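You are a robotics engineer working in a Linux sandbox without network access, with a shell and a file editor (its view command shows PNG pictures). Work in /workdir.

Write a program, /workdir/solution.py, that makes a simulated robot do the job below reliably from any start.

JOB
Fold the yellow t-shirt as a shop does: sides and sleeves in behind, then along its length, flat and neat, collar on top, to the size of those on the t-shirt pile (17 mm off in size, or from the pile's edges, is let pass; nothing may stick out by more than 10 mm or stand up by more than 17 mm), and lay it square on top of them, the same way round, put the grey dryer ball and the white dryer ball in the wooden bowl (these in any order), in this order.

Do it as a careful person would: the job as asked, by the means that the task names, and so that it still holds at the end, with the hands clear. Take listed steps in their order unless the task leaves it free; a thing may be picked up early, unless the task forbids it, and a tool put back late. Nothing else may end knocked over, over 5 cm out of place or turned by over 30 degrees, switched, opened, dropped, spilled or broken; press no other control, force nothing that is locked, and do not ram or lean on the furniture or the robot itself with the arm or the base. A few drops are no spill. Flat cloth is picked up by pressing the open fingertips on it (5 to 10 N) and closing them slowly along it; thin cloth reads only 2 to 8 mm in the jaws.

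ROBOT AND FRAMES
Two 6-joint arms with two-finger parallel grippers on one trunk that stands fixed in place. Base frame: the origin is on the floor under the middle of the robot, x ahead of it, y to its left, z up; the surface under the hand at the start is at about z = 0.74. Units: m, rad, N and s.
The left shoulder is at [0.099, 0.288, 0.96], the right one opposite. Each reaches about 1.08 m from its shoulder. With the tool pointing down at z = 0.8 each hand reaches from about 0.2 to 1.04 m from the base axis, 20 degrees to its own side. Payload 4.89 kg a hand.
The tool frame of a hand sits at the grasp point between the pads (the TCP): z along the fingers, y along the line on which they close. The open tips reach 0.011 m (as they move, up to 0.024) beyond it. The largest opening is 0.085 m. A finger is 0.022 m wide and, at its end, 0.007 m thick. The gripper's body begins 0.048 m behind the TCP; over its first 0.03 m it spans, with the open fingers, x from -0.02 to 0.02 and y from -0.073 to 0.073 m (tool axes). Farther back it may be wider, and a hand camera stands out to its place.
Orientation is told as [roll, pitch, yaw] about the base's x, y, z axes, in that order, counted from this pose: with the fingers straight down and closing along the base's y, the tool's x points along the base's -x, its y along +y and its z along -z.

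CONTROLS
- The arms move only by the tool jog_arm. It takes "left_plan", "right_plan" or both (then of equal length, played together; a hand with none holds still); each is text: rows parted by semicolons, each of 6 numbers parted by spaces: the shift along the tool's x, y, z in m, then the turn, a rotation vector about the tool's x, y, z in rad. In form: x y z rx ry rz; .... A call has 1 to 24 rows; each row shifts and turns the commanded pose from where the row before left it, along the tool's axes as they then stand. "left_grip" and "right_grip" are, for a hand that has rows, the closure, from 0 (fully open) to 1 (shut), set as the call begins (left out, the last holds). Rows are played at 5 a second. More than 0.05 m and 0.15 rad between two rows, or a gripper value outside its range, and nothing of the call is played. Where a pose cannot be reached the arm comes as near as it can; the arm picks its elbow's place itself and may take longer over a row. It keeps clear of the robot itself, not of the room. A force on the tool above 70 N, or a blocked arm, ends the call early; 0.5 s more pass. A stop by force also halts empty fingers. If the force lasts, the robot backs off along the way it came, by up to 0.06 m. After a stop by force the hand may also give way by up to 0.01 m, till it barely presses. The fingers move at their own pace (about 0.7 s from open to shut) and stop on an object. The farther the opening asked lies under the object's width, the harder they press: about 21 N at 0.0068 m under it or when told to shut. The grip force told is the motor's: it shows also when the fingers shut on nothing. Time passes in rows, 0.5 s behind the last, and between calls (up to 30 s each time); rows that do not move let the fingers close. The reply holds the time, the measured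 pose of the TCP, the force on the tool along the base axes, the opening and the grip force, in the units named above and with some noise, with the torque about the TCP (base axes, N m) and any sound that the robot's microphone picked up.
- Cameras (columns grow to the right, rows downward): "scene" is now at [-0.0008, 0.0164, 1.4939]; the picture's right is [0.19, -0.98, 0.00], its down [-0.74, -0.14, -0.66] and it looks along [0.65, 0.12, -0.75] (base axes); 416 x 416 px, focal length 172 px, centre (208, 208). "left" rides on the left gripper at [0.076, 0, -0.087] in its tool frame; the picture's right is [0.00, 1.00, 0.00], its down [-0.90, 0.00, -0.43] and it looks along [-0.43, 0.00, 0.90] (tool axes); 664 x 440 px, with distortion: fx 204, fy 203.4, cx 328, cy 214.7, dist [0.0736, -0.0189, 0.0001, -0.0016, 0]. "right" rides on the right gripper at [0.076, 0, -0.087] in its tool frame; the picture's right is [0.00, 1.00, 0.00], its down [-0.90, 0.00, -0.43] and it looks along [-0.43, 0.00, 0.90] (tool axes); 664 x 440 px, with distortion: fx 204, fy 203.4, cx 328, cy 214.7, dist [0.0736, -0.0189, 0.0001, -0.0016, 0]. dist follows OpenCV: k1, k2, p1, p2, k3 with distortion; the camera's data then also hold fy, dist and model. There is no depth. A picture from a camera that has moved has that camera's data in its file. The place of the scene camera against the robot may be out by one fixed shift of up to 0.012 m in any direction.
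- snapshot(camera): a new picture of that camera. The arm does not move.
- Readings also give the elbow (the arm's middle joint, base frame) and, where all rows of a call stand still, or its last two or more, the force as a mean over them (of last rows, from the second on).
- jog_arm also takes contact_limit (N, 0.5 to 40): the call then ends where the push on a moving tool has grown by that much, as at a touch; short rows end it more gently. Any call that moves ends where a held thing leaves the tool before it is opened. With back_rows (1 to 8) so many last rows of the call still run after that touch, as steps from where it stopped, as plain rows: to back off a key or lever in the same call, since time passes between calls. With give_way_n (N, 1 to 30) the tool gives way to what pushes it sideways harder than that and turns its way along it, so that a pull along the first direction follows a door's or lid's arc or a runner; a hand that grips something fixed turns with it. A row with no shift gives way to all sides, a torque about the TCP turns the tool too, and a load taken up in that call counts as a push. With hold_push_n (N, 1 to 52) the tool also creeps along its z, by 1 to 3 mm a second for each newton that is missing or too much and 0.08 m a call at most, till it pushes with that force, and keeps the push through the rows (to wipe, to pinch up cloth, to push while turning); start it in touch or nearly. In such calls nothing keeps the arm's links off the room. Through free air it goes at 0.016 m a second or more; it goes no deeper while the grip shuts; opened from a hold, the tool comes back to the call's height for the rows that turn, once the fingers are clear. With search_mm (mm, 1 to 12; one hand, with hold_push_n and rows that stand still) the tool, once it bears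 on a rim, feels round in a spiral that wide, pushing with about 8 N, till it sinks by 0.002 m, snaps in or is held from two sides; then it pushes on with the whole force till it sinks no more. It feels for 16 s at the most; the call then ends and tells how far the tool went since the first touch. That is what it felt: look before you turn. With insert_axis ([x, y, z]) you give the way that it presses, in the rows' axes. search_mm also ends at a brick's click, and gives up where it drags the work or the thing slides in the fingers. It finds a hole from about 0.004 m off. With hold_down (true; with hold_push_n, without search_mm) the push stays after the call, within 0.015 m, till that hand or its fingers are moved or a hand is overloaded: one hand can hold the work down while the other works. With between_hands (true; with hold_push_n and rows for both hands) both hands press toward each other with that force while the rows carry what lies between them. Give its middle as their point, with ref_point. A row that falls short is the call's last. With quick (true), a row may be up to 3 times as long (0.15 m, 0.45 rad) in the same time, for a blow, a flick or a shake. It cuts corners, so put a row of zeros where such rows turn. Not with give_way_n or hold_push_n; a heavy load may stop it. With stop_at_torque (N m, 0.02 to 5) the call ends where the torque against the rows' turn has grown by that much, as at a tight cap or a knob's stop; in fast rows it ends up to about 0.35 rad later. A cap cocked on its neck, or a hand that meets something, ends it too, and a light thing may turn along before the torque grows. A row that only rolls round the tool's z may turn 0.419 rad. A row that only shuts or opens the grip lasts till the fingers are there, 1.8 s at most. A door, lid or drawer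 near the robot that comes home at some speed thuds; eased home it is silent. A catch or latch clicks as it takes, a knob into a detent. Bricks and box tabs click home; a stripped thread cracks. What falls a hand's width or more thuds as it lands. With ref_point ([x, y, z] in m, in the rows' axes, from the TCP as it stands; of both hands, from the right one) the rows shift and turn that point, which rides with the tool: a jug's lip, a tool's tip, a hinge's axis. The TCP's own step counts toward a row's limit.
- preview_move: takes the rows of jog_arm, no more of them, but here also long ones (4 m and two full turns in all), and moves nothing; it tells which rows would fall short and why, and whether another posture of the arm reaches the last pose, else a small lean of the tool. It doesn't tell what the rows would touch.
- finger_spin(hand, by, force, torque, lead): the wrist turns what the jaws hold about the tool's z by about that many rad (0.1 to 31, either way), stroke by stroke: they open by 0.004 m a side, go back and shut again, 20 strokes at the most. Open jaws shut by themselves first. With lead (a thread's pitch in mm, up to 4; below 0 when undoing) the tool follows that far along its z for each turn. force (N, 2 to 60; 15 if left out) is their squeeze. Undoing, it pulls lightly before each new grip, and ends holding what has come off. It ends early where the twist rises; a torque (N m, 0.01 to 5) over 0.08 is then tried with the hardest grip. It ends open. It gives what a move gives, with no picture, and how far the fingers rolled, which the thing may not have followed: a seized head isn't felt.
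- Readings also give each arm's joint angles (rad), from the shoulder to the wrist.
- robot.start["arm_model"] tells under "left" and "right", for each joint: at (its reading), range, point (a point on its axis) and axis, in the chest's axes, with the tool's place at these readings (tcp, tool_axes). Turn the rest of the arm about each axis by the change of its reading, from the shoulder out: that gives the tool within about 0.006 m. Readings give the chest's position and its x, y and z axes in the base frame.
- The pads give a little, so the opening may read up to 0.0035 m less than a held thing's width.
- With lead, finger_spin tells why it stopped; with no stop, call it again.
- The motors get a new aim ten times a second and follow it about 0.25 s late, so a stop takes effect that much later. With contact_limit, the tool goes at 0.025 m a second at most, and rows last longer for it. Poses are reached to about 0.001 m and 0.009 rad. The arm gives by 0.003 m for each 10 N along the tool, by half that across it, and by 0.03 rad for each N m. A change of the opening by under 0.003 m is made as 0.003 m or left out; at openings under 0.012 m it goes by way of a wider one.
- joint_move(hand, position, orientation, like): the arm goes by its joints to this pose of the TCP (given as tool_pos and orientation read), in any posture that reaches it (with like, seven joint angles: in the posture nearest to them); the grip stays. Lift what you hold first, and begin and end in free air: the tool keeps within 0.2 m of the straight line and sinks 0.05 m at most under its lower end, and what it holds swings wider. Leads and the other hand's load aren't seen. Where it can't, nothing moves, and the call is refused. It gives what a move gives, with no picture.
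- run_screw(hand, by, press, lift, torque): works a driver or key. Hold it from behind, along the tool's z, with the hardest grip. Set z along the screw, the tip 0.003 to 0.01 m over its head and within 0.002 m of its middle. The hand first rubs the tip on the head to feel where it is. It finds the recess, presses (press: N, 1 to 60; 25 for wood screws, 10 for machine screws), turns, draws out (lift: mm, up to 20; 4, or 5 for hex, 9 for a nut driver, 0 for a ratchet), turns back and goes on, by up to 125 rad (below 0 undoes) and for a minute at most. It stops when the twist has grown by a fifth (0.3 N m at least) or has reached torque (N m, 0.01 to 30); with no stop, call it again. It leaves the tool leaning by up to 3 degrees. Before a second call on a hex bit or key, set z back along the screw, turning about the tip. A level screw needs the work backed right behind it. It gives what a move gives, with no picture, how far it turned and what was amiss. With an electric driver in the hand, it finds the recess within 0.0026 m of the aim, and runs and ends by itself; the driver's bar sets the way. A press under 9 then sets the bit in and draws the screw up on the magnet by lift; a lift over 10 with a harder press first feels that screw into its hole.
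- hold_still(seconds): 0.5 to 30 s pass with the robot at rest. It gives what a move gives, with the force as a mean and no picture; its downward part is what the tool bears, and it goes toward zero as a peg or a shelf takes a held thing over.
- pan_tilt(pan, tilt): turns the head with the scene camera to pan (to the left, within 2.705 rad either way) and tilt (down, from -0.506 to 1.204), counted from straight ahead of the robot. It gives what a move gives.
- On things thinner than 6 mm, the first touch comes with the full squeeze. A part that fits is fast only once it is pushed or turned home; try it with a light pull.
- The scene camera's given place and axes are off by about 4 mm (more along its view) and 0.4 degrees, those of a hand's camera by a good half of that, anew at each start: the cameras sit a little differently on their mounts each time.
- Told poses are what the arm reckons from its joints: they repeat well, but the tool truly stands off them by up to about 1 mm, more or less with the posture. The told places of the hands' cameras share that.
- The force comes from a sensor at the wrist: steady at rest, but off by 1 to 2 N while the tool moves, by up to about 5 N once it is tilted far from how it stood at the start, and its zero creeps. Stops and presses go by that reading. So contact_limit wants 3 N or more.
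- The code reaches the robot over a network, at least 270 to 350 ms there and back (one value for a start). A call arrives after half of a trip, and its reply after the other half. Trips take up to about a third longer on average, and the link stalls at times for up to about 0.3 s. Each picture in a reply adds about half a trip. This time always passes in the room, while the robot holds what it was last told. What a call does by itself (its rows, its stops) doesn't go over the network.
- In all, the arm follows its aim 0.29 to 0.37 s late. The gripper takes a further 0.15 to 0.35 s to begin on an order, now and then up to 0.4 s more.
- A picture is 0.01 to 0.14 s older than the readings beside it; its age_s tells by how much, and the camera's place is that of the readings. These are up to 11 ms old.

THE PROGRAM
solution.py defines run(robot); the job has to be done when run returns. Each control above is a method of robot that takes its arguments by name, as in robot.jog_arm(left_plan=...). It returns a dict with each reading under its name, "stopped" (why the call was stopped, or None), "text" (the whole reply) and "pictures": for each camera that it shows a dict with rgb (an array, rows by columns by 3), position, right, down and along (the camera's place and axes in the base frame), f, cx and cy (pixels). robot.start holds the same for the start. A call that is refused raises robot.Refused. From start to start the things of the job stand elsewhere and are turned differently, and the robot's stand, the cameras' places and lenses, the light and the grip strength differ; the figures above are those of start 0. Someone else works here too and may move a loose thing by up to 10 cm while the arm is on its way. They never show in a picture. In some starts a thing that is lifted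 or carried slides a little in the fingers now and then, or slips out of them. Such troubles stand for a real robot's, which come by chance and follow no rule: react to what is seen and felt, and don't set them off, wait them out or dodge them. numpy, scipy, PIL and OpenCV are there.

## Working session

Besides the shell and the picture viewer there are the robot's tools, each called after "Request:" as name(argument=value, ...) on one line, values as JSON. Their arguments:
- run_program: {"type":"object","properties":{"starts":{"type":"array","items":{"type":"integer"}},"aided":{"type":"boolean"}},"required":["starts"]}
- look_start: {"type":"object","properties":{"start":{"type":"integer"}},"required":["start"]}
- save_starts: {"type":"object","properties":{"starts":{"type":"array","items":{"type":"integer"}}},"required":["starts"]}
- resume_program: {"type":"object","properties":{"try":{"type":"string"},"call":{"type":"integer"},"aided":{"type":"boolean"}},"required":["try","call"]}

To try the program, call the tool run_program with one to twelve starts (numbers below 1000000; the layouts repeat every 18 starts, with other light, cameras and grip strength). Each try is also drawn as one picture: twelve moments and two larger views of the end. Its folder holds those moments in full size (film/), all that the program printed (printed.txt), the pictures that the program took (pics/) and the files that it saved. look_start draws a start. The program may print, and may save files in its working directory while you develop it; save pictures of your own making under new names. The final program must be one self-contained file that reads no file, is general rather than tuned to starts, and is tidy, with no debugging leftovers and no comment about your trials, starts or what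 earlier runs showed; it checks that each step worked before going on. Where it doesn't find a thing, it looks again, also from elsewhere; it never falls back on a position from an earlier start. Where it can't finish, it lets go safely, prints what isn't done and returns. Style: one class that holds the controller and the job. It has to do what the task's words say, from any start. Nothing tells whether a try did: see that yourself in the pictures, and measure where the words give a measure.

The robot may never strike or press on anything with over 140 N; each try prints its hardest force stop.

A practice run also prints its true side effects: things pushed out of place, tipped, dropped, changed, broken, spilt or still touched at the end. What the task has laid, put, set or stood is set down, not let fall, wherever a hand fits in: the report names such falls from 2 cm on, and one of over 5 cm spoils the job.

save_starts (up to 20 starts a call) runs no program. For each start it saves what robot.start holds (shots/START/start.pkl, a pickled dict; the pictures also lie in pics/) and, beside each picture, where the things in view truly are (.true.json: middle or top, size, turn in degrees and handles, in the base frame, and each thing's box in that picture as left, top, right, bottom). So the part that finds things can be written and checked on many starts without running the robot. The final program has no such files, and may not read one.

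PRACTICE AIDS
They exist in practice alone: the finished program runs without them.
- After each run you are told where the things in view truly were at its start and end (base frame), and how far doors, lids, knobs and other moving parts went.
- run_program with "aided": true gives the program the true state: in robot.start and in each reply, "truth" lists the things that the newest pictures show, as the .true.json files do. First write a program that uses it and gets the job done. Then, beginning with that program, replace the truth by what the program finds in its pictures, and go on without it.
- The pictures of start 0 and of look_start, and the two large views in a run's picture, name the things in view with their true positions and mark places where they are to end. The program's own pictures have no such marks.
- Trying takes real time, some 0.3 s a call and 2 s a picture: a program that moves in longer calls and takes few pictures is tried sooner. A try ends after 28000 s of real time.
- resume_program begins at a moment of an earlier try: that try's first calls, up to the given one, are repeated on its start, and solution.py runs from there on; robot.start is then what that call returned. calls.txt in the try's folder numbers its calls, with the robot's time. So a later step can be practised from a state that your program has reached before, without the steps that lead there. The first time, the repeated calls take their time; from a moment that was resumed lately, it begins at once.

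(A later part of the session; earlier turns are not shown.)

```bash
cd /workdir; ls; cat build.sh; wc -l src/*; cat src/a_head.py src/b_control.py
```

```text
__pycache__
arm.py
body.py
build.sh
cal.py
chk.py
dbg.py
dbg2.py
dbg3.py
dbg4.py
endpics.py
fitdev.py
fits.py
hdev.py
hem.py
hue.py
lastpics.py
layouts.py
lg.sh
lib.py
mock.py
mont.py
old
ortho.py
pairs.py
pics
runs
seen.py
shots
solution.py
src
st2.py
stages.py
start0
stereo.py
t1.py
t2.py
t3.py
thingsdev.py
tint.py
tr.py
v
#!/bin/bash
# build.sh [dev file]
cd /workdir/src
if [ -n "$1" ]; then tail="y_base.py $1.py"; else tail=z_run.py; fi
cat a_head.py b_control.py c_things.py c_cloth.py d_spread.py e_fold.py f_balls.py g_job.py $tail > ../solution.py
python3 -m py_compile ../solution.py
  176 src/a_head.py
  311 src/b_control.py
  208 src/c_cloth.py
  151 src/c_things.py
  190 src/d_spread.py
  170 src/e_fold.py
  123 src/f_balls.py
   60 src/g_job.py
   15 src/p_probe.py
    2 src/x_layouts.py
   39 src/y_base.py
   33 src/y_exp.py
   32 src/y_push.py
    4 src/z_run.py
 1514 total
"""Fold the yellow t-shirt, lay it on the pile, and put the two dryer balls in the bowl."""
import contextlib
import itertools
from collections import namedtuple
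from types import SimpleNamespace

import cv2
import numpy as np
from scipy.spatial import cKDTree
from scipy.spatial.transform import Rotation

HANDS = ('left', 'right')
UP = np.array([0.0, 0.0, 1.0])
AHEAD, LEFT = np.array([1.0, 0.0]), np.array([0.0, 1.0])
TOOL_DOWN = np.diag([-1.0, 1.0, -1.0])
TIP = 0.024             # the shut fingertips lie this far beyond the TCP
JAW = 0.085             # largest opening
GATHER = 0.04           # opening with which cloth is pinched up
CELL = 0.0015           # pixel size of the top views
TABLE_DEPTH = 0.76
SHIRT_HEIGHT, PILE_HEIGHT, PILE_HALF = 0.021, 0.042, np.array([0.1145, 0.0945])
PACKET = np.array([0.223, 0.184])       # length and width of a folded shirt
STRIP_WIDTH = 0.171     # between the lines over which the sides are folded
PRINT_TO_NECK = 0.165   # from the middle of the shirt's print to its neck points
SLACKS = (0.0, 0.001, 0.002, 0.004, 0.01)       # by which the checks of the shirt ease, for each go
BOWL_HEIGHT, BOWL_RADIUS, BOWL_FLOOR = 0.046, 0.071, 0.006
BALLS, BALL_RADIUS = ('first ball', 'second ball'), 0.025
BALL_GRIP, BALL_LOOSE = 0.04, 0.06      # openings that hold a ball and that let it go
BALL_DEPTH = 0.007      # a held ball's middle lies this far beyond the TCP
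RAISE = np.array([0, 0, 0.11, 0, 0, 0])     # from a pose at a ball to the one over it

# One half of the flat shirt's outline, as (across from the middle, up from the hem).
HEM, ARMPIT, CUFF_LOW, CUFF_TOP = (0.156, 0.0), (0.157, 0.272), (0.203, 0.268), (0.247, 0.350)
SHOULDER, NECK_POINT = (0.135, 0.408), (0.052, 0.452)
LENGTH = NECK_POINT[1]
HALF_PATTERN = np.array([HEM, ARMPIT, CUFF_LOW, CUFF_TOP, SHOULDER, (0.066, 0.438), NECK_POINT, (0.028, 0.436)])


def dot(a, b):
    return (a * b).sum(-1)


def norm(v):
    return np.linalg.norm(v, axis=-1)


def unit(v):
    v = np.asarray(v, float)
    return v / np.maximum(norm(v), 1e-9)[..., None]


def left_of(v):
    """A plane vector turned a quarter turn anticlockwise."""
    return np.stack([-v[..., 1], v[..., 0]], -1)


def angle_of(v):
    return np.arctan2(v[..., 1], v[..., 0])


def heading(angle):
    return np.stack([np.cos(angle), np.sin(angle)], -1)


def wrapped(angle, period=2 * np.pi):
    return (angle + period / 2) % period - period / 2


def resampled(loop, step):
    """Evenly spaced points round a closed polygon, anticlockwise, and their outward normals."""
    loop = np.asarray(loop, float)
    if dot(left_of(loop), np.roll(loop, -1, 0)).sum() < 0:
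        loop = loop[::-1]
    loop = np.vstack([loop, loop[:1]])
    run = np.r_[0, np.cumsum(norm(np.diff(loop, axis=0)))]
    at = np.linspace(0, run[-1], max(int(run[-1] / step), 8), endpoint=False)
    points = np.c_[np.interp(at, run, loop[:, 0]), np.interp(at, run, loop[:, 1])]
    return points, -left_of(unit(np.roll(points, -2, 0) - np.roll(points, 2, 0)))


def capsule_gap(first, second):
    """Least distance between two sets of capsules (one end, other end, radius), for each pose."""
    p, d = first[0][:, :, None], (first[1] - first[0])[:, :, None]
    q, e = second[0][:, None], (second[1] - second[0])[:, None]
    r = p - q
    a, b, c, f, g = dot(d, d) + 1e-9, dot(d, e), dot(d, r), dot(e, r), dot(e, e) + 1e-9
    s = np.clip((b * f - c * g) / np.maximum(a * g - b * b, 1e-12), 0, 1)
    t = np.clip((b * s + f) / g, 0, 1)
    s = np.clip((b * t - c) / a, 0, 1)
    return (norm(r + s[..., None] * d - t[..., None] * e) - first[2][:, None] - second[2]).min((1, 2))


def project(picture, points):
    """Pixel places of points in a picture; far outside it for those the lens cannot show."""
    offset = np.asarray(points, float) - picture['position']
    depth = offset @ picture['along']
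    x, y = (offset @ picture[axis] / np.maximum(depth, 1e-3) for axis in ('right', 'down'))
    r2 = x * x + y * y
    k1, k2, p1, p2, k3 = picture['dist'] if picture.get('dist') is not None else np.zeros(5)
    gain = 1 + r2 * (k1 + r2 * (k2 + r2 * k3))
    column = (x * gain + 2 * p1 * x * y + p2 * (r2 + 2 * x * x)) * picture['f'] + picture['cx'] - 0.5
    row = (y * gain + p1 * (r2 + 2 * y * y) + 2 * p2 * x * y) * picture.get('fy', picture['f']) + picture['cy'] - 0.5
    return np.where(((depth > 0.01) & (r2 < 4.2))[..., None], np.stack([column, row], -1), -1e4)


def sample(field, picture, points):
    """A picture's field at a table of points; NaN where they are out of view or behind the fingers."""
    column, row = project(picture, points).astype(np.float32).transpose(2, 0, 1)
    clear = (column > 0) & (column < field.shape[1] - 1) & (row > 0) & (row < picture['cy'] + 0.16 * picture['f'])
    values = cv2.remap(field.astype(np.float32), column, row, cv2.INTER_LINEAR)
    values[~clear] = np.nan
    return values


def warmth(picture):
    """How much redder than blue each pixel is, which light and shade hardly change."""
    level = np.log(cv2.GaussianBlur(picture['rgb'].astype(np.float32), (0, 0), 0.8) + 4)
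    return level[..., 0] - level[..., 2]


def hsv(picture):
    return cv2.split(cv2.cvtColor(cv2.GaussianBlur(picture['rgb'], (0, 0), 0.7), cv2.COLOR_RGB2HSV))


def yellow(picture):
    hue, saturation, value = hsv(picture)
    return (hue >= 20) & (hue <= 38) & (saturation > 95) & (value > 50)


def grain(picture):
    """A picture's fine texture, brought to the same strength everywhere."""
    level = np.log(picture['rgb'].mean(2, dtype=np.float32) + 5)
    fine = cv2.GaussianBlur(level, (0, 0), 0.7) - cv2.GaussianBlur(level, (0, 0), 1.8)
    return fine / np.sqrt(cv2.GaussianBlur(fine ** 2, (0, 0), 2) + 1e-6)


def level_grid(low, high, step, z):
    """Points on a level rectangle, in rows along x and columns along y."""
    xs, ys = (np.arange(a, b, step) for a, b in zip(low, high))
    return np.stack(np.meshgrid(xs, ys, [z], indexing='ij'), -1)[:, :, 0]


def ring(middle, radius, count=8):
    """Points on a circle round one place, or round each of several."""
    return (np.atleast_2d(middle)[:, None] + radius * heading(np.arange(count) * 2 * np.pi / count)).reshape(-1, 2)


def distance_to(thing, points):
    """How far points in the table's plane lie outside a thing."""
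    offset = (points - thing.middle) @ np.array([thing.axis, left_of(thing.axis)]).T
    return norm(np.maximum(np.abs(offset) - thing.half, 0)) - thing.radius


def box_corners(thing):
    return thing.middle + ([[1, 1], [1, -1], [-1, -1], [-1, 1]] * thing.half) @ [thing.axis, left_of(thing.axis)]


# A hand's pose is (x, y, height of the fingertips' lowest corner, yaw, lean x, lean y); the lean
# points to the side to which the wrist is tipped and is as long as the angle.
LEANS = np.vstack([np.zeros((1, 2))] + [size * heading(np.arange(12) * np.pi / 6)
                                        for size in (0.12, 0.25, 0.4, 0.55, 0.7, 0.85, 1.0, 1.2, 1.4)])
# A straight move: goals by hand, length of a row, the fingers' opening, still rows at its end,
# and whether the goals must be met as given or may be leant to bring them within reach.
Leg = namedtuple('Leg', 'goals step opening rest exact', defaults=(0, False))
# A pinch: where, the line on which the fingers close, and the hand's lean.
Pinch = namedtuple('Pinch', 'point across lean', defaults=(np.zeros(2),))
# A station of pinched cloth: a point for each pinch, height over the table (for all or for each),
# turn and lean since the pinch, and then as for a leg.
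Station = namedtuple('Station', 'points height turn lean step opening rest',
                     defaults=(0.0, np.zeros(2), 0.045, 0.0, 0))
# Something on the table: a box with rounded sides.
Thing = namedtuple('Thing', 'middle axis half radius top')


class Halted(Exception):
    """A step could not be carried out."""


class ShirtJob:
    """Drives both arms and their cameras, and does the job with them."""

    def __init__(self, robot):
        self.robot, self.reply = robot, robot.start
        self.table = 0.74
        self.bounds = np.array([[0.2, -0.9], [0.95, 0.3]])      # of the table; cautious till it is seen
        self.things, self.homes, self.work_zones = {}, {}, []
        self.spread_place = self.fold_place = None
        self.failures, self.slack = 0, 0.0
        self.arms = {hand: self.read_arm(hand) for hand in HANDS}
        self.opening = dict.fromkeys(HANDS, JAW)
        self.aim, self.frame = dict.fromkeys(HANDS, np.zeros(6)), {}
        self.take_measured_poses()
        self.pattern, self.pattern_normals = resampled(np.vstack([HALF_PATTERN, HALF_PATTERN[::-1] * [-1, 1]]), 0.003)
        grid = np.stack(np.meshgrid(np.arange(-120, 121), np.arange(-45, 196), indexing='ij'), -1) * 0.004
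        self.nearest_in_pattern = cKDTree(self.pattern).query(grid)[1]

    # ---- Model of the arms ----

    def read_arm(self, hand):
        """Link lengths of an arm, and the place and axes of its camera in the tool frame."""
        start = self.robot.start
        model, picture = start['arm_model'][hand], start['pictures'][hand]
        point, axis = np.add(model['point'], start['chest position']), np.array(model['axis'])
        tcp, axes = self.measured_frame(hand)
        return SimpleNamespace(
            base=point[0], offset=(point[6] - point[0]) @ axis[1], link=abs((point[6] - point[5]) @ axis[5]),
            upper=norm(np.cross(point[3] - point[1], axis[1])), fore=norm(np.cross(point[4] - point[3], axis[1])),
            tool=abs((np.add(model['tcp'], start['chest position']) - point[5]) @ axis[6]),
            camera=(picture['position'] - tcp) @ axes,
            camera_axes=np.array([picture[name] for name in ('right', 'down', 'along')]) @ axes)

    @staticmethod
    def fingertip(opening):
        """An outer corner of a fingertip, in the tool frame."""
        return [0.011, opening / 2 + 0.007, np.interp(opening, [0.025, 0.042, 0.059, JAW], [TIP, 0.022, 0.019, 0.0107])]

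    def finger_drop(self, axes, opening):
        """How far the fingertips' lowest corner lies below the TCP."""
        return np.abs(axes[..., 2, :]) @ self.fingertip(opening)

    def frames(self, poses, opening):
        """TCP positions and tool axes of poses."""
        poses = np.atleast_2d(poses)
        lean = Rotation.from_rotvec(np.c_[left_of(poses[:, 4:]), np.zeros(len(poses))])
        axes = (lean * Rotation.from_rotvec(poses[:, 3:4] * UP)).as_matrix() @ TOOL_DOWN
        return np.c_[poses[:, :2] - TIP * axes[:, :2, 2], poses[:, 2] + self.finger_drop(axes, opening)], axes

    def measured_frame(self, hand):
        axes = Rotation.from_euler('xyz', self.reply[hand + '_orientation']).as_matrix() @ TOOL_DOWN
        return np.array(self.reply[hand + '_tool_pos'], float), axes

    def take_measured_poses(self):
        for hand in HANDS:
            tcp, axes = self.frame[hand] = self.measured_frame(hand)
            lean = -unit(axes[:2, 2]) * np.arccos(min(-axes[2, 2], 1.0))
            yaw = angle_of(Rotation.from_rotvec([*left_of(-lean), 0]).apply(-axes[:, 0]))
            yaw = self.aim[hand][3] + wrapped(yaw - self.aim[hand][3])
            self.aim[hand] = np.r_[tcp[:2] + TIP * axes[:2, 2], tcp[2] - self.finger_drop(axes, self.opening[hand]),
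                                   yaw, lean]

    def posture(self, hand, poses, opening):
        """For each pose: the least margin to the arm's limits and the room, and the arm's capsules."""
        arm, poses = self.arms[hand], np.atleast_2d(poses)
        tcp, axes = self.frames(poses, opening)
        x, y, z = axes.transpose(2, 0, 1)
        wrist = tcp - arm.tool * z
        out = (wrist - arm.base)[:, :2]
        swing = angle_of(out) - np.arcsin(arm.offset / np.maximum(norm(out), abs(arm.offset) + 1e-6))
        along = np.c_[heading(swing), np.zeros(len(poses))]
        beside = np.cross(UP, along)
        link = unit(np.cross(z, beside))
        knee = wrist - arm.link * link
        fore_end = knee - arm.offset * beside
        far, high = dot(fore_end - arm.base, along), fore_end[:, 2] - arm.base[2]
        span = np.hypot(far, high)
        lift = np.arctan2(high, far) + np.arccos(
            np.clip((arm.upper ** 2 + span ** 2 - arm.fore ** 2) / (2 * arm.upper * span), -1, 1))
        elbow = arm.base + arm.upper * (np.cos(lift)[:, None] * along + np.sin(lift)[:, None] * UP)
        roll = np.arctan2(dot(np.cross(link, x), z), -dot(link, x))
        inner, base = arm.offset * beside, np.broadcast_to(arm.base, tcp.shape)
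        capsules = (
            np.stack([wrist - 0.02 * z, tcp - 0.05 * z, tcp - 0.065 * z - 0.05 * y, tcp - 0.095 * z, knee,
                      fore_end - 0.15 * inner, elbow, elbow, base + inner, base - 0.15 * UP], 1),
            np.stack([tcp - 0.11 * z, tcp + 0.01 * z, tcp - 0.065 * z + 0.05 * y, tcp + 0.08 * x - 0.095 * z, wrist,
                      knee, fore_end, elbow + 1.2 * inner, elbow + inner, base], 1),
            np.array([0.048, 0.025, 0.025, 0.03, 0.048, 0.048, 0.05, 0.09, 0.09, 0.10]))
        own_hand, shoulder = ([capsules[0][:, part], capsules[1][:, part], capsules[2][part]] for part in (slice(5), slice(8, 10)))
        stand = norm(np.maximum(own_hand[1][..., ::2] - [0.17, 0.80], 0)) - own_hand[2]
        walls = self.bounds[1] + [-0.01, 0.3] - np.maximum(capsules[0], capsules[1])[..., :2] - capsules[2][:, None]
        margins = [arm.upper + arm.fore - span - 0.012, capsule_gap(own_hand, shoulder) - 0.012, stand.min(1) - 0.015,
                   0.1 * (2.85 - np.abs(roll)), 2.0 - np.abs(poses[:, 3] - swing - roll),
                   0.1 * (0.9 - np.abs(dot(z, beside))), 1.6 - norm(poses[:, 4:]), walls.min((1, 2)),
                   self.room_margin(tcp, axes, opening, np.stack([wrist, knee, fore_end], 1))]
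        return np.min(margins, 0), capsules

    def room_margin(self, tcp, axes, opening, joints):
        """How far a hand and its wrist joints stay off the table and the things on it."""
        quarter = np.array([self.fingertip(opening), [0.011, opening / 2 + 0.018, -0.015],
                            [0.02, 0.052 + opening / 4, -0.048], [0.03, 0.072, -0.078], [0.04, 0.04, -0.12]])
        hull = np.vstack([(quarter[:, None] * [[1, 1, 1], [1, -1, 1], [-1, 1, 1], [-1, -1, 1]]).reshape(-1, 3),
                          [[0.1, 0.025, -0.07], [0.1, -0.025, -0.07]]])
        points = np.concatenate([tcp[:, None] + hull @ axes.transpose(0, 2, 1), joints], 1)
        above = np.r_[np.full(8, -0.012), np.full(14, 0.005), np.full(3, 0.06)]
        aside = np.r_[np.zeros(22), np.full(3, 0.06)]
        margin = points[..., 2] - self.table - above
        for thing in self.things.values():
            beside = distance_to(thing, points[..., :2]) - aside
            margin = np.minimum(margin, np.maximum(beside, points[..., 2] - thing.top - above))
        return margin.min(1)

    # ---- Planning ----

    def settle(self, wanted, before, opening, leant=None, leans=None):
        """The least further leans that make the wanted poses possible for both arms at once."""
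        options = []
        for hand in HANDS:
            extra = np.zeros((1, 2)) if hand not in wanted else leans[hand] if leans else LEANS
            poses = wanted.get(hand, before[hand]) + np.c_[np.zeros((len(extra), 4)), extra]
            margin, capsules = self.posture(hand, poses, opening)
            cost = dot(extra, extra) + (0.5 * norm(extra - leant[hand]) ** 2 if leant and hand in wanted else 0)
            options.append((poses, np.where((margin > 0.004) | (hand not in wanted), cost, np.inf), capsules))
        (left, left_cost, left_parts), (right, right_cost, right_parts) = options
        total = left_cost[:, None] + right_cost
        order = np.argsort(total, axis=None)[:min(np.isfinite(total).sum(), 2500)]
        for batch in np.split(order, [1, 40, 300, 1000]):
            i, j = np.unravel_index(batch, total.shape)
            apart = capsule_gap((left_parts[0][i], left_parts[1][i], left_parts[2]),
                                (right_parts[0][j], right_parts[1][j], right_parts[2])) > 0.02
            if apart.any():
                i, j = i[apart][0], j[apart][0]
                return {'left': left[i], 'right': right[j]}, total[i, j]
        return None, np.inf

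    def plan(self, legs, start):
        """Rows of poses for each leg, and a cost for the leaning they need; (None, inf) if impossible."""
        now, wanted, leant = dict(start), dict(start), dict.fromkeys(HANDS, np.zeros(2))
        planned, cost = [], 0.0
        for leg in legs:
            change = {hand: goal - wanted[hand] for hand, goal in leg.goals.items()}
            parts = int(max(norm(c[:3]) + 0.15 * norm(c[3:]) for c in change.values()) / 0.12) + 1
            keys = [now]
            for part in range(1, parts + 1):
                on_way = {hand: wanted[hand] + change[hand] * part / parts for hand in change}
                if leg.exact and part == parts:
                    key = {**now, **on_way}
                else:
                    key, extra = self.settle(on_way, now, leg.opening, leant)
                    if key is None:
                        return None, np.inf
                    cost += extra / parts
                leant.update({hand: (key[hand] - on_way[hand])[4:] for hand in change})
                keys.append(key)
            wanted.update(leg.goals)
            now = keys[-1]
            rows = self.rows_through(keys, leg)
            if not self.is_clear(rows, leg, keys[0]):
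                return None, np.inf
            planned.append((rows, leg.opening))
        return planned, cost

    @staticmethod
    def rows_through(keys, leg):
        """Evenly timed poses along a line of key poses, for the hands that the leg moves."""
        lines = {hand: np.array([key[hand] for key in keys]) for hand in leg.goals}
        turn_per_row = np.clip(3 * leg.step, 0.13, 0.38)
        steps = [np.diff(line, axis=0) for line in lines.values()]
        times = np.max([np.maximum(norm(s[:, :3]) / leg.step, norm(s[:, 3:]) / turn_per_row) for s in steps], 0)
        times = np.r_[0, np.cumsum(times + 1e-6)]
        count = int(np.ceil(times[-1]))
        at = np.r_[np.arange(1, count + 1) / count, np.ones(leg.rest)] * times[-1]
        return {hand: np.stack([np.interp(at, times, column) for column in line.T], 1) for hand, line in lines.items()}

    def is_clear(self, rows, leg, start):
        """Whether rows keep within the limits, or at least get no worse than the pose they begin at."""
        count = len(next(iter(rows.values())))
        capsules = []
        for hand in HANDS:
            poses = np.vstack([start[hand], rows.get(hand, np.tile(start[hand], (count, 1)))])
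            margin, parts = self.posture(hand, poses, leg.opening)
            if margin[1:].min() < min(-0.006, margin[0] - 0.002):
                return False
            capsules.append(parts)
        gaps = capsule_gap(*capsules)
        return gaps[1:].min() >= min(0.008, gaps[0] - 0.002)

    def parked(self, hand, places):
        """A wanted pose on the hand's own side of some places, out of the other's way and view."""
        side, places = np.sign(self.arms[hand].base[1]), np.atleast_2d(places)
        y = side * np.clip((side * places[:, 1]).max() + 0.5, 0.15, min(0.65, (side * self.bounds[:, 1]).max() - 0.1))
        return np.array([np.clip(places[:, 0].min(), 0.45, 0.6), y, self.table + 0.25, 0, 0, 0])

    def route(self, goals, opening):
        """A plan that takes the hands through free air to these poses, or None."""
        def raised(poses):
            return {hand: np.r_[pose[:2], max(pose[2], self.table + 0.2), pose[3:]] for hand, pose in poses.items()}

        def legs(*stops):
            return [Leg(stop, 0.12, opening, 0, all(stop[hand] is goals.get(hand) for hand in stop)) for stop in stops]

        home = {hand: np.r_[0.5, self.arms[hand].base[1], self.table + 0.3, 0, 0, 0] for hand in goals}
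        ways = [legs(goals), legs(raised({hand: self.aim[hand] for hand in goals}), raised(goals), goals)]
        for order in itertools.permutations(goals):
            ways.append(legs(*[{hand: goals[hand]} for hand in order]))
        ways.append(legs(home, raised(goals), goals))
        for order in itertools.permutations(goals):
            ways.append(legs(home, *[stop for hand in order for stop in (raised({hand: goals[hand]}), {hand: goals[hand]})]))
        return next(filter(None, (self.plan(way, self.aim)[0] for way in ways)), None)

    # ---- Moving ----

    def play(self, planned, **options):
        """Play planned legs, as few calls as the rows and openings allow. Raises Halted at a stop."""
        for opening, group in itertools.groupby(planned, key=lambda leg: leg[1]):
            group = [rows for rows, _ in group]
            lines = {hand: [self.aim[hand]] for hand in HANDS if any(hand in rows for rows in group)}
            for rows in group:
                count = len(next(iter(rows.values())))
                for hand, line in lines.items():
                    line.extend(rows.get(hand, [line[-1]] * count))
            total = len(next(iter(lines.values()))) - 1
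            for chunk in np.array_split(np.arange(1, total + 1), -(-total // 24)):
                self.jog({hand: np.array(line)[chunk] for hand, line in lines.items()}, opening, options)

    def jog(self, rows, opening, options):
        arguments = dict(options)
        for hand, poses in rows.items():
            tcp, axes = self.frames(poses, opening)
            tcp, axes = np.vstack([self.frame[hand][0], tcp]), np.concatenate([self.frame[hand][1][None], axes])
            back = axes[:-1].transpose(0, 2, 1)
            shifts = (back @ np.diff(tcp, axis=0)[..., None])[..., 0]
            turns = Rotation.from_matrix(back @ axes[1:]).as_rotvec()
            arguments[hand + '_plan'] = '; '.join(' '.join('%.5f' % v for v in row) for row in np.c_[shifts, turns])
            if norm(shifts).max() > 0.0495 or norm(turns).max() > 0.149:
                arguments['quick'] = True
            if opening != self.opening[hand]:
                arguments[hand + '_grip'] = self.closure(opening)
            self.aim[hand], self.frame[hand], self.opening[hand] = poses[-1], (tcp[-1], axes[-1]), opening
        self.reply = self.robot.jog_arm(**arguments)
        if self.reply['stopped'] or 'short by' in self.reply['text']:
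            self.take_measured_poses()
            raise Halted(self.reply['stopped'] or 'a pose was out of reach')

    def travel(self, goals, opening):
        """Take hands through free air to poses and let them come to rest. False if there is no way."""
        way = goals and self.route(goals, opening)
        if way:
            self.play(way + [({hand: pose[None] for hand, pose in goals.items()}, opening)])
        return bool(way)

    def reach(self, hand, pose, opening):
        """Take one hand to a pose, with the other hand parked out of its way. False if there is no way."""
        other = HANDS[hand == 'left']
        goals = self.settle({other: self.parked(other, pose[:2])}, {**self.aim, hand: pose}, opening)[0]
        return self.travel(goals, opening)

    @staticmethod
    def closure(opening):
        return float(np.clip(1 - opening / JAW, 0, 1))

    def shift(self, hands, by, step, opening, rest=0, **options):
        """Move hands straight by a shift (one for all, or one for each hand), as they are turned."""
        goals = {hand: self.aim[hand] + np.r_[by[hand] if isinstance(by, dict) else by, 0, 0, 0] for hand in hands}
        self.play([(self.rows_through([self.aim, goals], Leg(goals, step, opening, rest)), opening)], **options)

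    def push_up(self, hand):
        return self.reply[hand + '_wrist_force'][2]

    # ---- Looking ----

    def turned_poses(self, yaws, opening):
        """Poses at the origin for these yaws and all moderate leans, with their TCPs and tool axes."""
        poses = np.array([np.r_[0, 0, 0, yaw, lean] for yaw in yaws for lean in LEANS[:61]])
        return poses, *self.frames(poses, opening)

    def view_poses(self, hand, region, opening):
        """Poses from which a hand's camera sees all points of a region clear of its fingers, with their costs."""
        arm = self.arms[hand]
        middle = np.r_[(region.min(0) + region.max(0)) / 2, self.table]
        turns, tcp, axes = self.turned_poses(np.arange(-8, 9) * np.pi / 8, opening)
        camera_axes = arm.camera_axes @ axes.transpose(0, 2, 1)
        sight = unit(camera_axes[:, 2] - 0.33 * camera_axes[:, 1])
        found = []
        for distance in np.arange(0.24, 0.8, 0.04):
            camera = middle - distance * sight
            seen = (np.c_[region, np.full(len(region), self.table)] - camera[:, None]) @ camera_axes.transpose(0, 2, 1)
            across, down = seen[..., 0] / seen[..., 2], seen[..., 1] / seen[..., 2]
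            good = (np.abs(across) < 1.2) & (down > -0.96) & (down < (0.13 if opening == JAW else -0.03)) & (seen[..., 2] > 0)
            poses = np.c_[camera - axes @ arm.camera - tcp, turns[:, 3:]]
            cost = distance + 0.8 * norm(sight[:, :2]) ** 2 + 0.03 * np.abs(poses[:, 3] - self.aim[hand][3])
            found.append(np.c_[poses, cost][good.all(1) & (poses[:, 2] > self.table + 0.13)])
        found = np.vstack(found)
        found = found[np.argsort(found[:, 6])[:2500]]
        return found[self.posture(hand, found[:, :6], opening)[0] > 0.01] if len(found) else found

    def look(self, region, hands=HANDS, opening=JAW):
        """Take a picture of a region of the table, with the other hand out of the way."""
        region = cv2.convexHull(np.float32(region))[:, 0].astype(float)
        on_left = region[:, 1].mean() > self.bounds[:, 1].mean() + 0.2
        options = [(option[6] + 0.3 * ((hand == 'left') != on_left), hand, option[:6])
                   for hand in hands for option in self.view_poses(hand, region, opening)[:60:4]]
        for _, hand, pose in sorted(options, key=lambda option: option[0]):
            if self.reach(hand, pose, opening):
                return self.picture(hand)
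        raise Halted('no camera can be brought over the place')

    def picture(self, hand):
        return dict(self.robot.snapshot(camera=hand)['pictures'][hand], hand=hand)
```

```bash
cd /workdir; cat src/c_things.py
```

```text
    # ---- Seeing the table and the things on it ----

    def find_table(self):
        """Find the table's edges, from high above: its top is bluer than all round it."""
        grid = level_grid((0.05, -1.4), (1.1, 1.2), 0.005, self.table)
        ahead = (grid[..., 0] > 0.58) & (np.abs(grid[..., 1] + 0.1) < 0.35)
        for x, y in ((0.45, -0.05), (0.55, -0.15), (0.4, -0.2)):
            wanted = {hand: np.r_[x, y + aside, self.table + 0.5, 0, 0, 0] for hand, aside in zip(HANDS, (0.3, -0.3))}
            if not self.travel(self.settle(wanted, self.aim, JAW)[0], JAW):
                continue
            views = [sample(warmth(picture), picture, grid) for picture in map(self.picture, HANDS)]
            view = np.where(grid[..., 1] > y, *[view - np.nanmedian(view[ahead]) for view in views])
            mask = cv2.morphologyEx(np.uint8(np.abs(view) < 0.11), cv2.MORPH_OPEN, np.ones((7, 7), np.uint8))
            rows = mask.sum(1) > 150
            xs, ys = grid[rows, 0, 0], grid[0, mask[rows].sum(0) > 16, 1]
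            if len(xs) > 20:
                self.bounds = np.array([[xs[0] - 0.005, ys[0]], [xs[0] + TABLE_DEPTH - 0.005, ys[-1]]])
                return
        raise Halted('the table is not in sight')

    def scan(self):
        """Pictures that cover the table, in ever more and closer strips, each with its strip's middle."""
        (front, right), (_, left) = self.bounds
        for count in (2, 3, 4):
            width = (left - right - 0.2) / count
            for middle in np.c_[np.full(count, front + 0.3), left - 0.1 - width * (np.arange(count) + 0.5)]:
                yield self.look(middle + [[1, 1], [1, -1], [-1, -1], [-1, 1]] * np.array([0.27, width / 2])), middle

    def survey(self, names, ball_count):
        """Scan the table till these things and so many loose balls are found; returns the shirt's outline."""
        finders = dict(pile=self.pile_in, bowl=self.bowl_in, shirt=self.shirt_in)
        found, balls = {}, []
        for picture, middle in self.scan():
            for name in names:
                thing = finders[name](picture, middle, 0.5)
                if thing and (name not in found or name == 'shirt' and thing.area > found[name].area):
                    found[name] = thing
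            balls += [ball for ball in self.balls_in(picture, middle, 0.45)
                      if all(norm(ball.middle - other.middle) > 0.035 for other in balls)]
            if len(found) == len(names) and len(balls) >= ball_count:
                shirt = found.pop('shirt', None)
                kept = {name: thing for name, thing in self.things.items() if name not in BALLS}
                self.things = kept | found | dict(zip(BALLS, balls))
                return shirt
        raise Halted('not all things of the job are in sight')

    def patch(self, picture, mask, middle, half, height):
        """The largest patch of a picture's mask, as seen on a level over the table; None if there is none."""
        grid = level_grid(np.subtract(middle, half), np.add(middle, half), CELL, self.table + height)
        view = sample(mask, picture, grid)
        mask = cv2.morphologyEx(np.uint8(view > 0.5), cv2.MORPH_OPEN, np.ones((3, 3), np.uint8))
        loop = max(cv2.findContours(mask, cv2.RETR_EXTERNAL, cv2.CHAIN_APPROX_NONE)[0], key=cv2.contourArea, default=None)
        if loop is None or cv2.contourArea(loop) * CELL ** 2 < 0.004:
            return None
        inside = cv2.drawContours(np.zeros_like(mask), [loop], -1, 1, -1)
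        points = grid[loop[:, 0, 1], loop[:, 0, 0], :2]
        edge, normals = resampled(np.mean([np.roll(points, k, 0) for k in range(-2, 3)], 0), 0.003)
        return SimpleNamespace(
            edge=edge, normals=normals, area=inside.sum() * CELL ** 2, middle=grid[inside > 0, :2].mean(0), picture=picture,
            points=grid[inside > 0], whole=np.isfinite(view[cv2.dilate(inside, np.ones((5, 5), np.uint8)) > 0]).all())

    def warmth_over_table(self, picture):
        """The warmth of a picture's pixels, counted from that of the table's top."""
        field = warmth(picture)
        table = sample(field, picture, level_grid(*self.bounds, 0.01, self.table))
        return field - np.median(table[np.abs(table) < 0.45])

    def blue(self, picture):
        hue = hsv(picture)[0]
        return (hue > 98) & (hue < 120) & (self.warmth_over_table(picture) < -0.33)

    def pile_in(self, picture, middle, half):
        """The pile with the blue shirt on top, its axis toward the collar, or None."""
        top = self.patch(picture, self.blue(picture), middle, half, PILE_HEIGHT - 0.006)
        if top is None or not top.whole or not 0.75 < top.area / (4 * PILE_HALF.prod()) < 1.35:
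            return None
        _, size, turn = cv2.minAreaRect(np.float32(top.edge))
        axis = heading(np.radians(turn + 90 * (size[1] > size[0])))
        u, v = np.array([axis, left_of(axis)]) @ (top.edge - top.middle).T
        sides = [np.polyfit(u[part], v[part], 1)[0] for part in ((np.abs(u) < 0.075) & (side * v > 0) for side in (1, -1))]
        waviness = [np.std(u[(np.abs(v) < 0.075) & (side * u > 0)]) for side in (1, -1)]
        axis = heading(angle_of(axis) + np.mean(sides)) * np.sign(waviness[0] - waviness[1])
        axes = np.array([axis, left_of(axis)])
        centre = np.percentile(top.edge @ axes.T, [1, 99], axis=0).mean(0) @ axes
        return Thing(centre, axis, PILE_HALF, 0.0, self.table + PILE_HEIGHT)

    def laden_pile_in(self, picture, middle, half):
        """The pile as the folded yellow shirt on it shows it, or None."""
        pile, shirt = self.things['pile'], self.shirt_in(picture, middle, half)
        if shirt is None or not shirt.whole or abs(shirt.area / PACKET.prod() - 1) > 0.2 or distance_to(pile, shirt.middle) > 0:
            return None
        box = self.box_of(shirt, pile.axis)[0]
        return pile._replace(middle=box.middle, axis=box.axis)

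    def discs(self, picture, middle, half, height, radius, contrast):
        """Places of round things on the table, clearest first.

        contrast rates the warmth just inside and outside their edge. That is a level circle at this
        height or, where the height is the radius, the edge of a ball, which faces the camera.
        """
        field = self.warmth_over_table(picture)

        def contrasts(centres, band):
            normal = unit(centres - picture['position']) if height == radius else np.tile(UP, (len(centres), 1))
            first = unit(np.cross(normal, [1.0, 0, 0]))
            spokes = ring([0, 0], radius, 16) @ np.stack([first, np.cross(normal, first)], 1)
            inner, outer = (sample(field, picture, centres[:, None] + spokes * size) for size in (1 - band, 1 + band))
            return np.nan_to_num(contrast(inner, outer), nan=-1.0)

        low, high = np.clip([np.subtract(middle, half), np.add(middle, half)], self.bounds[0], self.bounds[1] - [0.1, 0])
        centres = level_grid(low, high + radius / 4, radius / 4, self.table + height).reshape(-1, 3)
        scores, found = np.sort(contrasts(centres, 0.35), 1)[:, 3], []
        while scores.max() > 0.05 and len(found) < 3:
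            centre, score = centres[scores.argmax()], scores.max()
            scores[norm(centres - centre) < 1.5 * radius] = -1
            near = centre + level_grid((-0.4, -0.4), (0.41, 0.41), 0.04, 0).reshape(-1, 3) * radius
            fit = np.clip(contrasts(near, 0.12), 0, 1.5 * score).mean(1)
            found.append(near[fit >= 0.97 * fit.max(), :2].mean(0))
        return found

    def bowl_in(self, picture, middle, half):
        """The bowl, a brown disc far warmer in colour than the table, or None."""
        for place in self.discs(picture, middle, half, BOWL_HEIGHT - 0.004, BOWL_RADIUS, lambda inner, outer: inner - outer - 0.25):
            inside = np.c_[ring(place, 0.057, 16), np.full(16, self.table + BOWL_HEIGHT)]
            if 6 < np.median(sample(hsv(picture)[0], picture, inside[None])) < 19:
                return Thing(place, AHEAD, np.zeros(2), BOWL_RADIUS + 0.003, self.table + BOWL_HEIGHT + 0.002)
        return None

    def balls_in(self, picture, middle, half, in_bowl=False):
        """The dryer balls on the table or in the bowl: discs of an even colour, a little warmer than the table's."""
        def contrast(inner, outer):
            low, usual, high = np.sort(inner, 1)[:, [3, 8, 12]].T
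            ground = np.sort(outer, 1)[:, 8] > 0.6 if in_bowl else np.sort(np.abs(outer), 1)[:, 9] < 0.15
            like = ground & (usual > 0.07) & (usual < 0.55) & (high - low < 0.25)
            return np.where(like[:, None], np.abs(inner - outer) if in_bowl else inner - outer, 0)

        return [Thing(place, AHEAD, np.zeros(2), BALL_RADIUS + 0.004, self.table + 2 * BALL_RADIUS + 0.005)
                for place in self.discs(picture, middle, half, BALL_RADIUS, BALL_RADIUS, contrast)]

    def see(self, name, radius, **how):
        """Look closely at the pile or the bowl, farther round if it is not there, and note where it is."""
        middle = self.things[name].middle
        for around in (radius, radius + 0.12):
            picture = self.look(ring(middle, around), **how)
            for finder in (self.pile_in, self.laden_pile_in) if name == 'pile' else (self.bowl_in,):
                thing = finder(picture, middle, around + 0.1)
                if thing:
                    self.things[name] = thing
                    return picture
        raise Halted('the %s is not where it was' % name)
```

```bash
cd /workdir; cat src/c_cloth.py
```

```text
    # ---- Seeing the shirt ----

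    def shirt_in(self, picture, middle, half=0.5):
        """The yellow shirt's outline in a picture, with the middle of its red print if that shows; or None."""
        height = self.surface(middle) + (0.015 if self.surface(middle) else 0.005)
        shirt = self.patch(picture, yellow(picture), middle, half, height)
        if shirt:
            hue, saturation, value = hsv(picture)
            points = shirt.points[::4]
            red = sample(((hue < 11) | (hue > 172)) & (saturation > 110) & (value > 70), picture, points[None])[0] > 0.5
            shirt.print = points[red, :2].mean(0) if red.sum() * 4 * CELL ** 2 > 0.0006 else None
        return shirt

    def see_shirt(self, expected, margin=0.025):
        """The shirt's whole outline, looked for round the expected points, and then farther out."""
        for _ in range(4):
            region = ring(expected, margin)
            shirt = self.shirt_in(self.look(region), region.mean(0))
            if shirt and shirt.whole:
                return shirt
            expected, margin = (shirt.edge[::4], 0.07) if shirt else (expected, margin + 0.06)
        raise Halted('the yellow t-shirt is not in sight')

    @staticmethod
    def corners(edge, reach=8):
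        """Indices of an outline's convex corners, and the directions in which they point."""
        back, forth = unit(edge - np.roll(edge, reach, 0)), unit(np.roll(edge, -reach, 0) - edge)
        bend = np.arctan2(dot(left_of(back), forth), dot(back, forth))
        peak = (bend > min(0.5, bend.max() - 1e-6)) & (bend >= np.max([np.roll(bend, k) for k in range(-reach, reach + 1)], 0))
        return np.flatnonzero(peak), unit(back - forth)[peak]

    def fit_pattern(self, shirt):
        """Lay the flat shirt's pattern, a little sheared if need be, on as much of the outline as it matches.

        Adds place (pattern point -> table), score (about the matched length) and miss (for each pattern point).
        """
        maps = []
        for (i, own), (j, its), extra in itertools.product(zip(*self.corners(shirt.edge)), zip(*self.corners(self.pattern)),
                                                           (-0.4, -0.13, 0.13, 0.4)):
            x = heading(angle_of(its) - angle_of(own) + extra)
            turn = np.array([x, left_of(x)])
            maps.append(np.vstack([turn, self.pattern[j] - (shirt.edge[i] - shirt.middle) @ turn]))
        maps, normals = np.array(maps), shirt.normals[::3]
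        points = np.c_[shirt.edge[::3] - shirt.middle, np.ones(len(normals))]
        for width in np.r_[np.geomspace(0.04, 0.01, 12), np.full(4, 0.01)]:
            at = points @ maps
            cell = np.clip(np.rint(at / 0.004).astype(int) + [120, 45], 0, 240)
            near = self.nearest_in_pattern[cell[..., 0], cell[..., 1]]
            off, way = at - self.pattern[near], self.pattern_normals[near]
            weight = np.exp(-dot(off, off) / width ** 2) * (dot(normals @ maps[:, :2], way) > 0.75)
            x = unit(maps[:, 0] - left_of(maps[:, 1]))
            strain = (maps[:, :2] - np.stack([x, left_of(x)], 1)).reshape(-1, 4)
            score = 0.009 * (weight.sum(1) - 2 * (dot(off, way) > 0.025).sum(1)) - 2 * dot(strain, strain)
            slopes = (points[:, :, None] * way[:, :, None]).reshape(len(maps), -1, 6)
            weighted = (slopes * weight[..., None]).transpose(0, 2, 1)
            pull = weighted @ dot(off, way)[..., None] + 0.03 * np.c_[strain, np.zeros((len(maps), 2))][..., None]
            maps = maps - np.linalg.solve(weighted @ slopes + np.diag([0.03] * 4 + [0.3] * 2), pull).reshape(-1, 3, 2)
            maps = maps[np.argsort(-score)[:max(len(maps) * 4 // 5, 4)]]
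        back, origin = np.linalg.inv(maps[0, :2]), maps[0, 2]
        shirt.place = lambda point: shirt.middle + (np.asarray(point) - origin) @ back
        shirt.score, shirt.across, shirt.along = score.max(), unit(back[0]), unit(back[1])
        shirt.miss = cKDTree(shirt.edge).query(shirt.place(self.pattern))[0]
        return shirt

    def shows(self, shirt, point, radius=0.05):
        """The share of the pattern round one of its points that the outline matches."""
        return (shirt.miss[norm(self.pattern - point) < radius] < 0.012).mean()

    @staticmethod
    def edge_along(shirt, point, way):
        """The place nearest to a point where the outline crosses the line from it along a direction."""
        offset = shirt.edge - point
        rank = np.abs(offset @ left_of(way)) + 0.02 * np.abs(offset @ way) + (shirt.normals @ way < 0.1)
        return point + way * (offset[rank.argmin()] @ way)

    def tip_pinch(self, shirt, index):
        """A pinch just inside a tip of the outline, closing across it; deeper in after pinches that failed."""
        tip, depth = shirt.edge[index], 0.02 + 0.012 * (self.failures % 3)
        inward = unit(shirt.edge[norm(shirt.edge - tip) < 0.04].mean(0) - tip - 0.002 * shirt.normals[index])
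        return Pinch(tip + depth * inward, left_of(inward))

    # ---- Handling cloth ----

    def plan_handling(self, pinches, stations, opening):
        """The best choice of hands and wrist turns for pinching cloth and taking it along stations."""
        best = None
        for hands, flips in itertools.product(itertools.permutations(HANDS, len(pinches)),
                                              itertools.product((0, np.pi), repeat=len(pinches))):
            wanted, leans = {}, {}
            for hand, pinch, flip in zip(hands, pinches, flips):
                outward = angle_of(pinch.point - self.arms[hand].base[:2])
                yaw = outward + wrapped(angle_of(pinch.across) - np.pi / 2 + flip - outward)
                wanted[hand] = np.r_[pinch.point, self.table + self.surface(pinch.point), yaw, pinch.lean]
                leans[hand] = np.arange(-7, 8)[:, None] * 0.1 * left_of(pinch.across)
            for hand in set(HANDS) - set(hands):
                wanted[hand], leans[hand] = self.parked(hand, np.vstack([s.points for s in stations])), LEANS
            down, cost = self.settle(wanted, self.aim, opening, leans=leans)
            if down is None:
                continue
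            cost = 4 * cost + 0.01 * sum(abs(wanted[hand][3] - self.aim[hand][3]) for hand in hands)
            cost += sum(max(-np.sign(self.arms[hand].base[1]) * down[hand][1] - 0.1, 0) for hand in hands)
            if cost > (best.cost if best else 1e3):
                continue
            legs = [Leg({hand: np.r_[point, self.table + height, down[hand][3] + s.turn,
                                     down[hand][4:] @ [heading(s.turn), left_of(heading(s.turn))] + s.lean]
                         for hand, point, height in zip(hands, s.points, np.broadcast_to(s.height, len(hands)))},
                        s.step, s.opening, s.rest) for s in stations]
            carry, extra = self.plan(legs, down)
            if cost + extra >= (best.cost if best else 1e3):
                continue
            over = self.settle({hand: down[hand] + [0, 0, 0.09, 0, 0, 0] for hand in hands}, down, opening)[0]
            way = over and self.route(over, opening)
            descent = way and self.plan([Leg({hand: down[hand] + [0, 0, 0.02, 0, 0, 0] for hand in hands},
                                             0.045, opening, 2, True)], over)[0]
            if descent:
                best = SimpleNamespace(cost=cost + extra, hands=hands, approach=way + descent, carry=carry, opening=opening)
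        return best

    def best_handling(self, options, opening=GATHER):
        """The best of some options (drawback, pinches, stations), which come by rising drawback; None if none will do."""
        best = None
        for drawback, pinches, stations in options:
            if best and best.cost < drawback + 1.0:
                break
            handling = self.plan_handling(pinches, stations, opening)
            if handling and (best is None or handling.cost + drawback < best.cost):
                best, best.cost = handling, handling.cost + drawback
        return best

    def surface(self, point):
        """Height over the table of what cloth lies on at a point."""
        pile = self.things.get('pile')
        return PILE_HEIGHT if pile and distance_to(pile, point) <= 0 else 0.0

    def pinch_up(self, handling):
        """Press the open fingertips on the cloth and shut them along it."""
        hands, opening = handling.hands, handling.opening
        self.play(handling.approach)
        zero = {hand: self.push_up(hand) for hand in hands}
        floor = {hand: self.aim[hand][2] - 0.0212 for hand in hands}

        def toward(push):
            """The shifts that bring the hands to this push, short of pressing on what the cloth lies on."""
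            return {hand: [0, 0, max((self.push_up(hand) - zero[hand] - push) * 0.0003, floor[hand] - self.aim[hand][2])]
                    for hand in hands}

        self.shift(hands, [0, 0, -0.0195], 0.01, opening, rest=2)
        for _ in range(6):
            if all(-0.0011 < by[2] < 0.0016 for by in toward(6.5).values()):
                break
            self.shift(hands, toward(6.5), 0.01, opening, rest=2)
        self.shift(hands, toward(9), 0.007, 0.0, rest=3)
        if min(self.reply[hand + '_grip_width'] for hand in hands) < 0.0012:
            raise Halted('the fingers shut on nothing')

    def handle(self, handling):
        """Pinch, carry and let go as planned. False if there is no plan or the cloth had to be put down."""
        if handling is None:
            return False
        try:
            self.pinch_up(handling)
            self.play(handling.carry)
            self.failures = 0
            return True
        except Halted as reason:
            self.failures += 1
            print('Handling the shirt was broken off:', reason)
            self.put_down()
            return False

    def put_down(self):
        """Lower whatever the hands hold to what lies below, let go and lift the hands clear."""
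        holding = [hand for hand in HANDS if self.opening[hand] == 0]
        low = [hand for hand in HANDS if hand in holding or self.aim[hand][2] < self.table + 0.1]
        for hands, height, opening in ((holding, 0.03, 0.0), (holding, 0.03, GATHER), (low, 0.14, GATHER)):
            goals = {hand: np.r_[self.aim[hand][:2], self.table + self.surface(self.aim[hand][:2]) + height, self.aim[hand][3:]]
                     for hand in hands}
            try:
                self.play(goals and self.plan([Leg(goals, 0.045, opening, 2)], self.aim)[0] or [])
            except Halted:
                continue

    @staticmethod
    def lay_stations(held, ends, way, length, drag=0.06, tilt=0.4, surface=0.0, turn=0.0):
        """Stations that lift cloth till it hangs free and lay it out behind the hands as they go one way."""
        held, ends = np.asarray(held), np.asarray(ends)
        spread, end_spread = held - held.mean(0), ends - ends.mean(0)
        if len(held) > 1:
            turn = wrapped(angle_of(end_spread[0]) - angle_of(spread[0]))
        hang = ends.mean(0) - way * (length + drag)

        def on_way(share):
            size = norm(spread) + share * (norm(end_spread) - norm(spread))
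            return held.mean(0) + share * (hang - held.mean(0)) + size[:, None] * heading(angle_of(spread) + share * turn)

        top = surface + length + 0.015
        return [Station(held, 0.04 + surface), Station(on_way(0.25), 0.75 * top, 0.25 * turn, step=0.06),
                Station(on_way(0.6), top, 0.6 * turn, step=0.06), Station(on_way(1.0), top, turn, step=0.06, rest=2),
                Station(ends - 0.05 * way, surface + 0.045, turn, tilt * way),
                Station(ends, surface + 0.004, turn, tilt * way, 0.03)]

    @staticmethod
    def leave_stations(last, way, opening=0.024, back=0.035, rise=0.004):
        """Stations that open the fingers and draw them off the cloth's edge, which they stroke flat."""
        last = last._replace(opening=opening, step=0.02)
        clear = last._replace(points=last.points + back * way, height=last.height + rise)
        return [last._replace(rest=2), clear, clear._replace(height=last.height + 0.1, step=0.045)]
```

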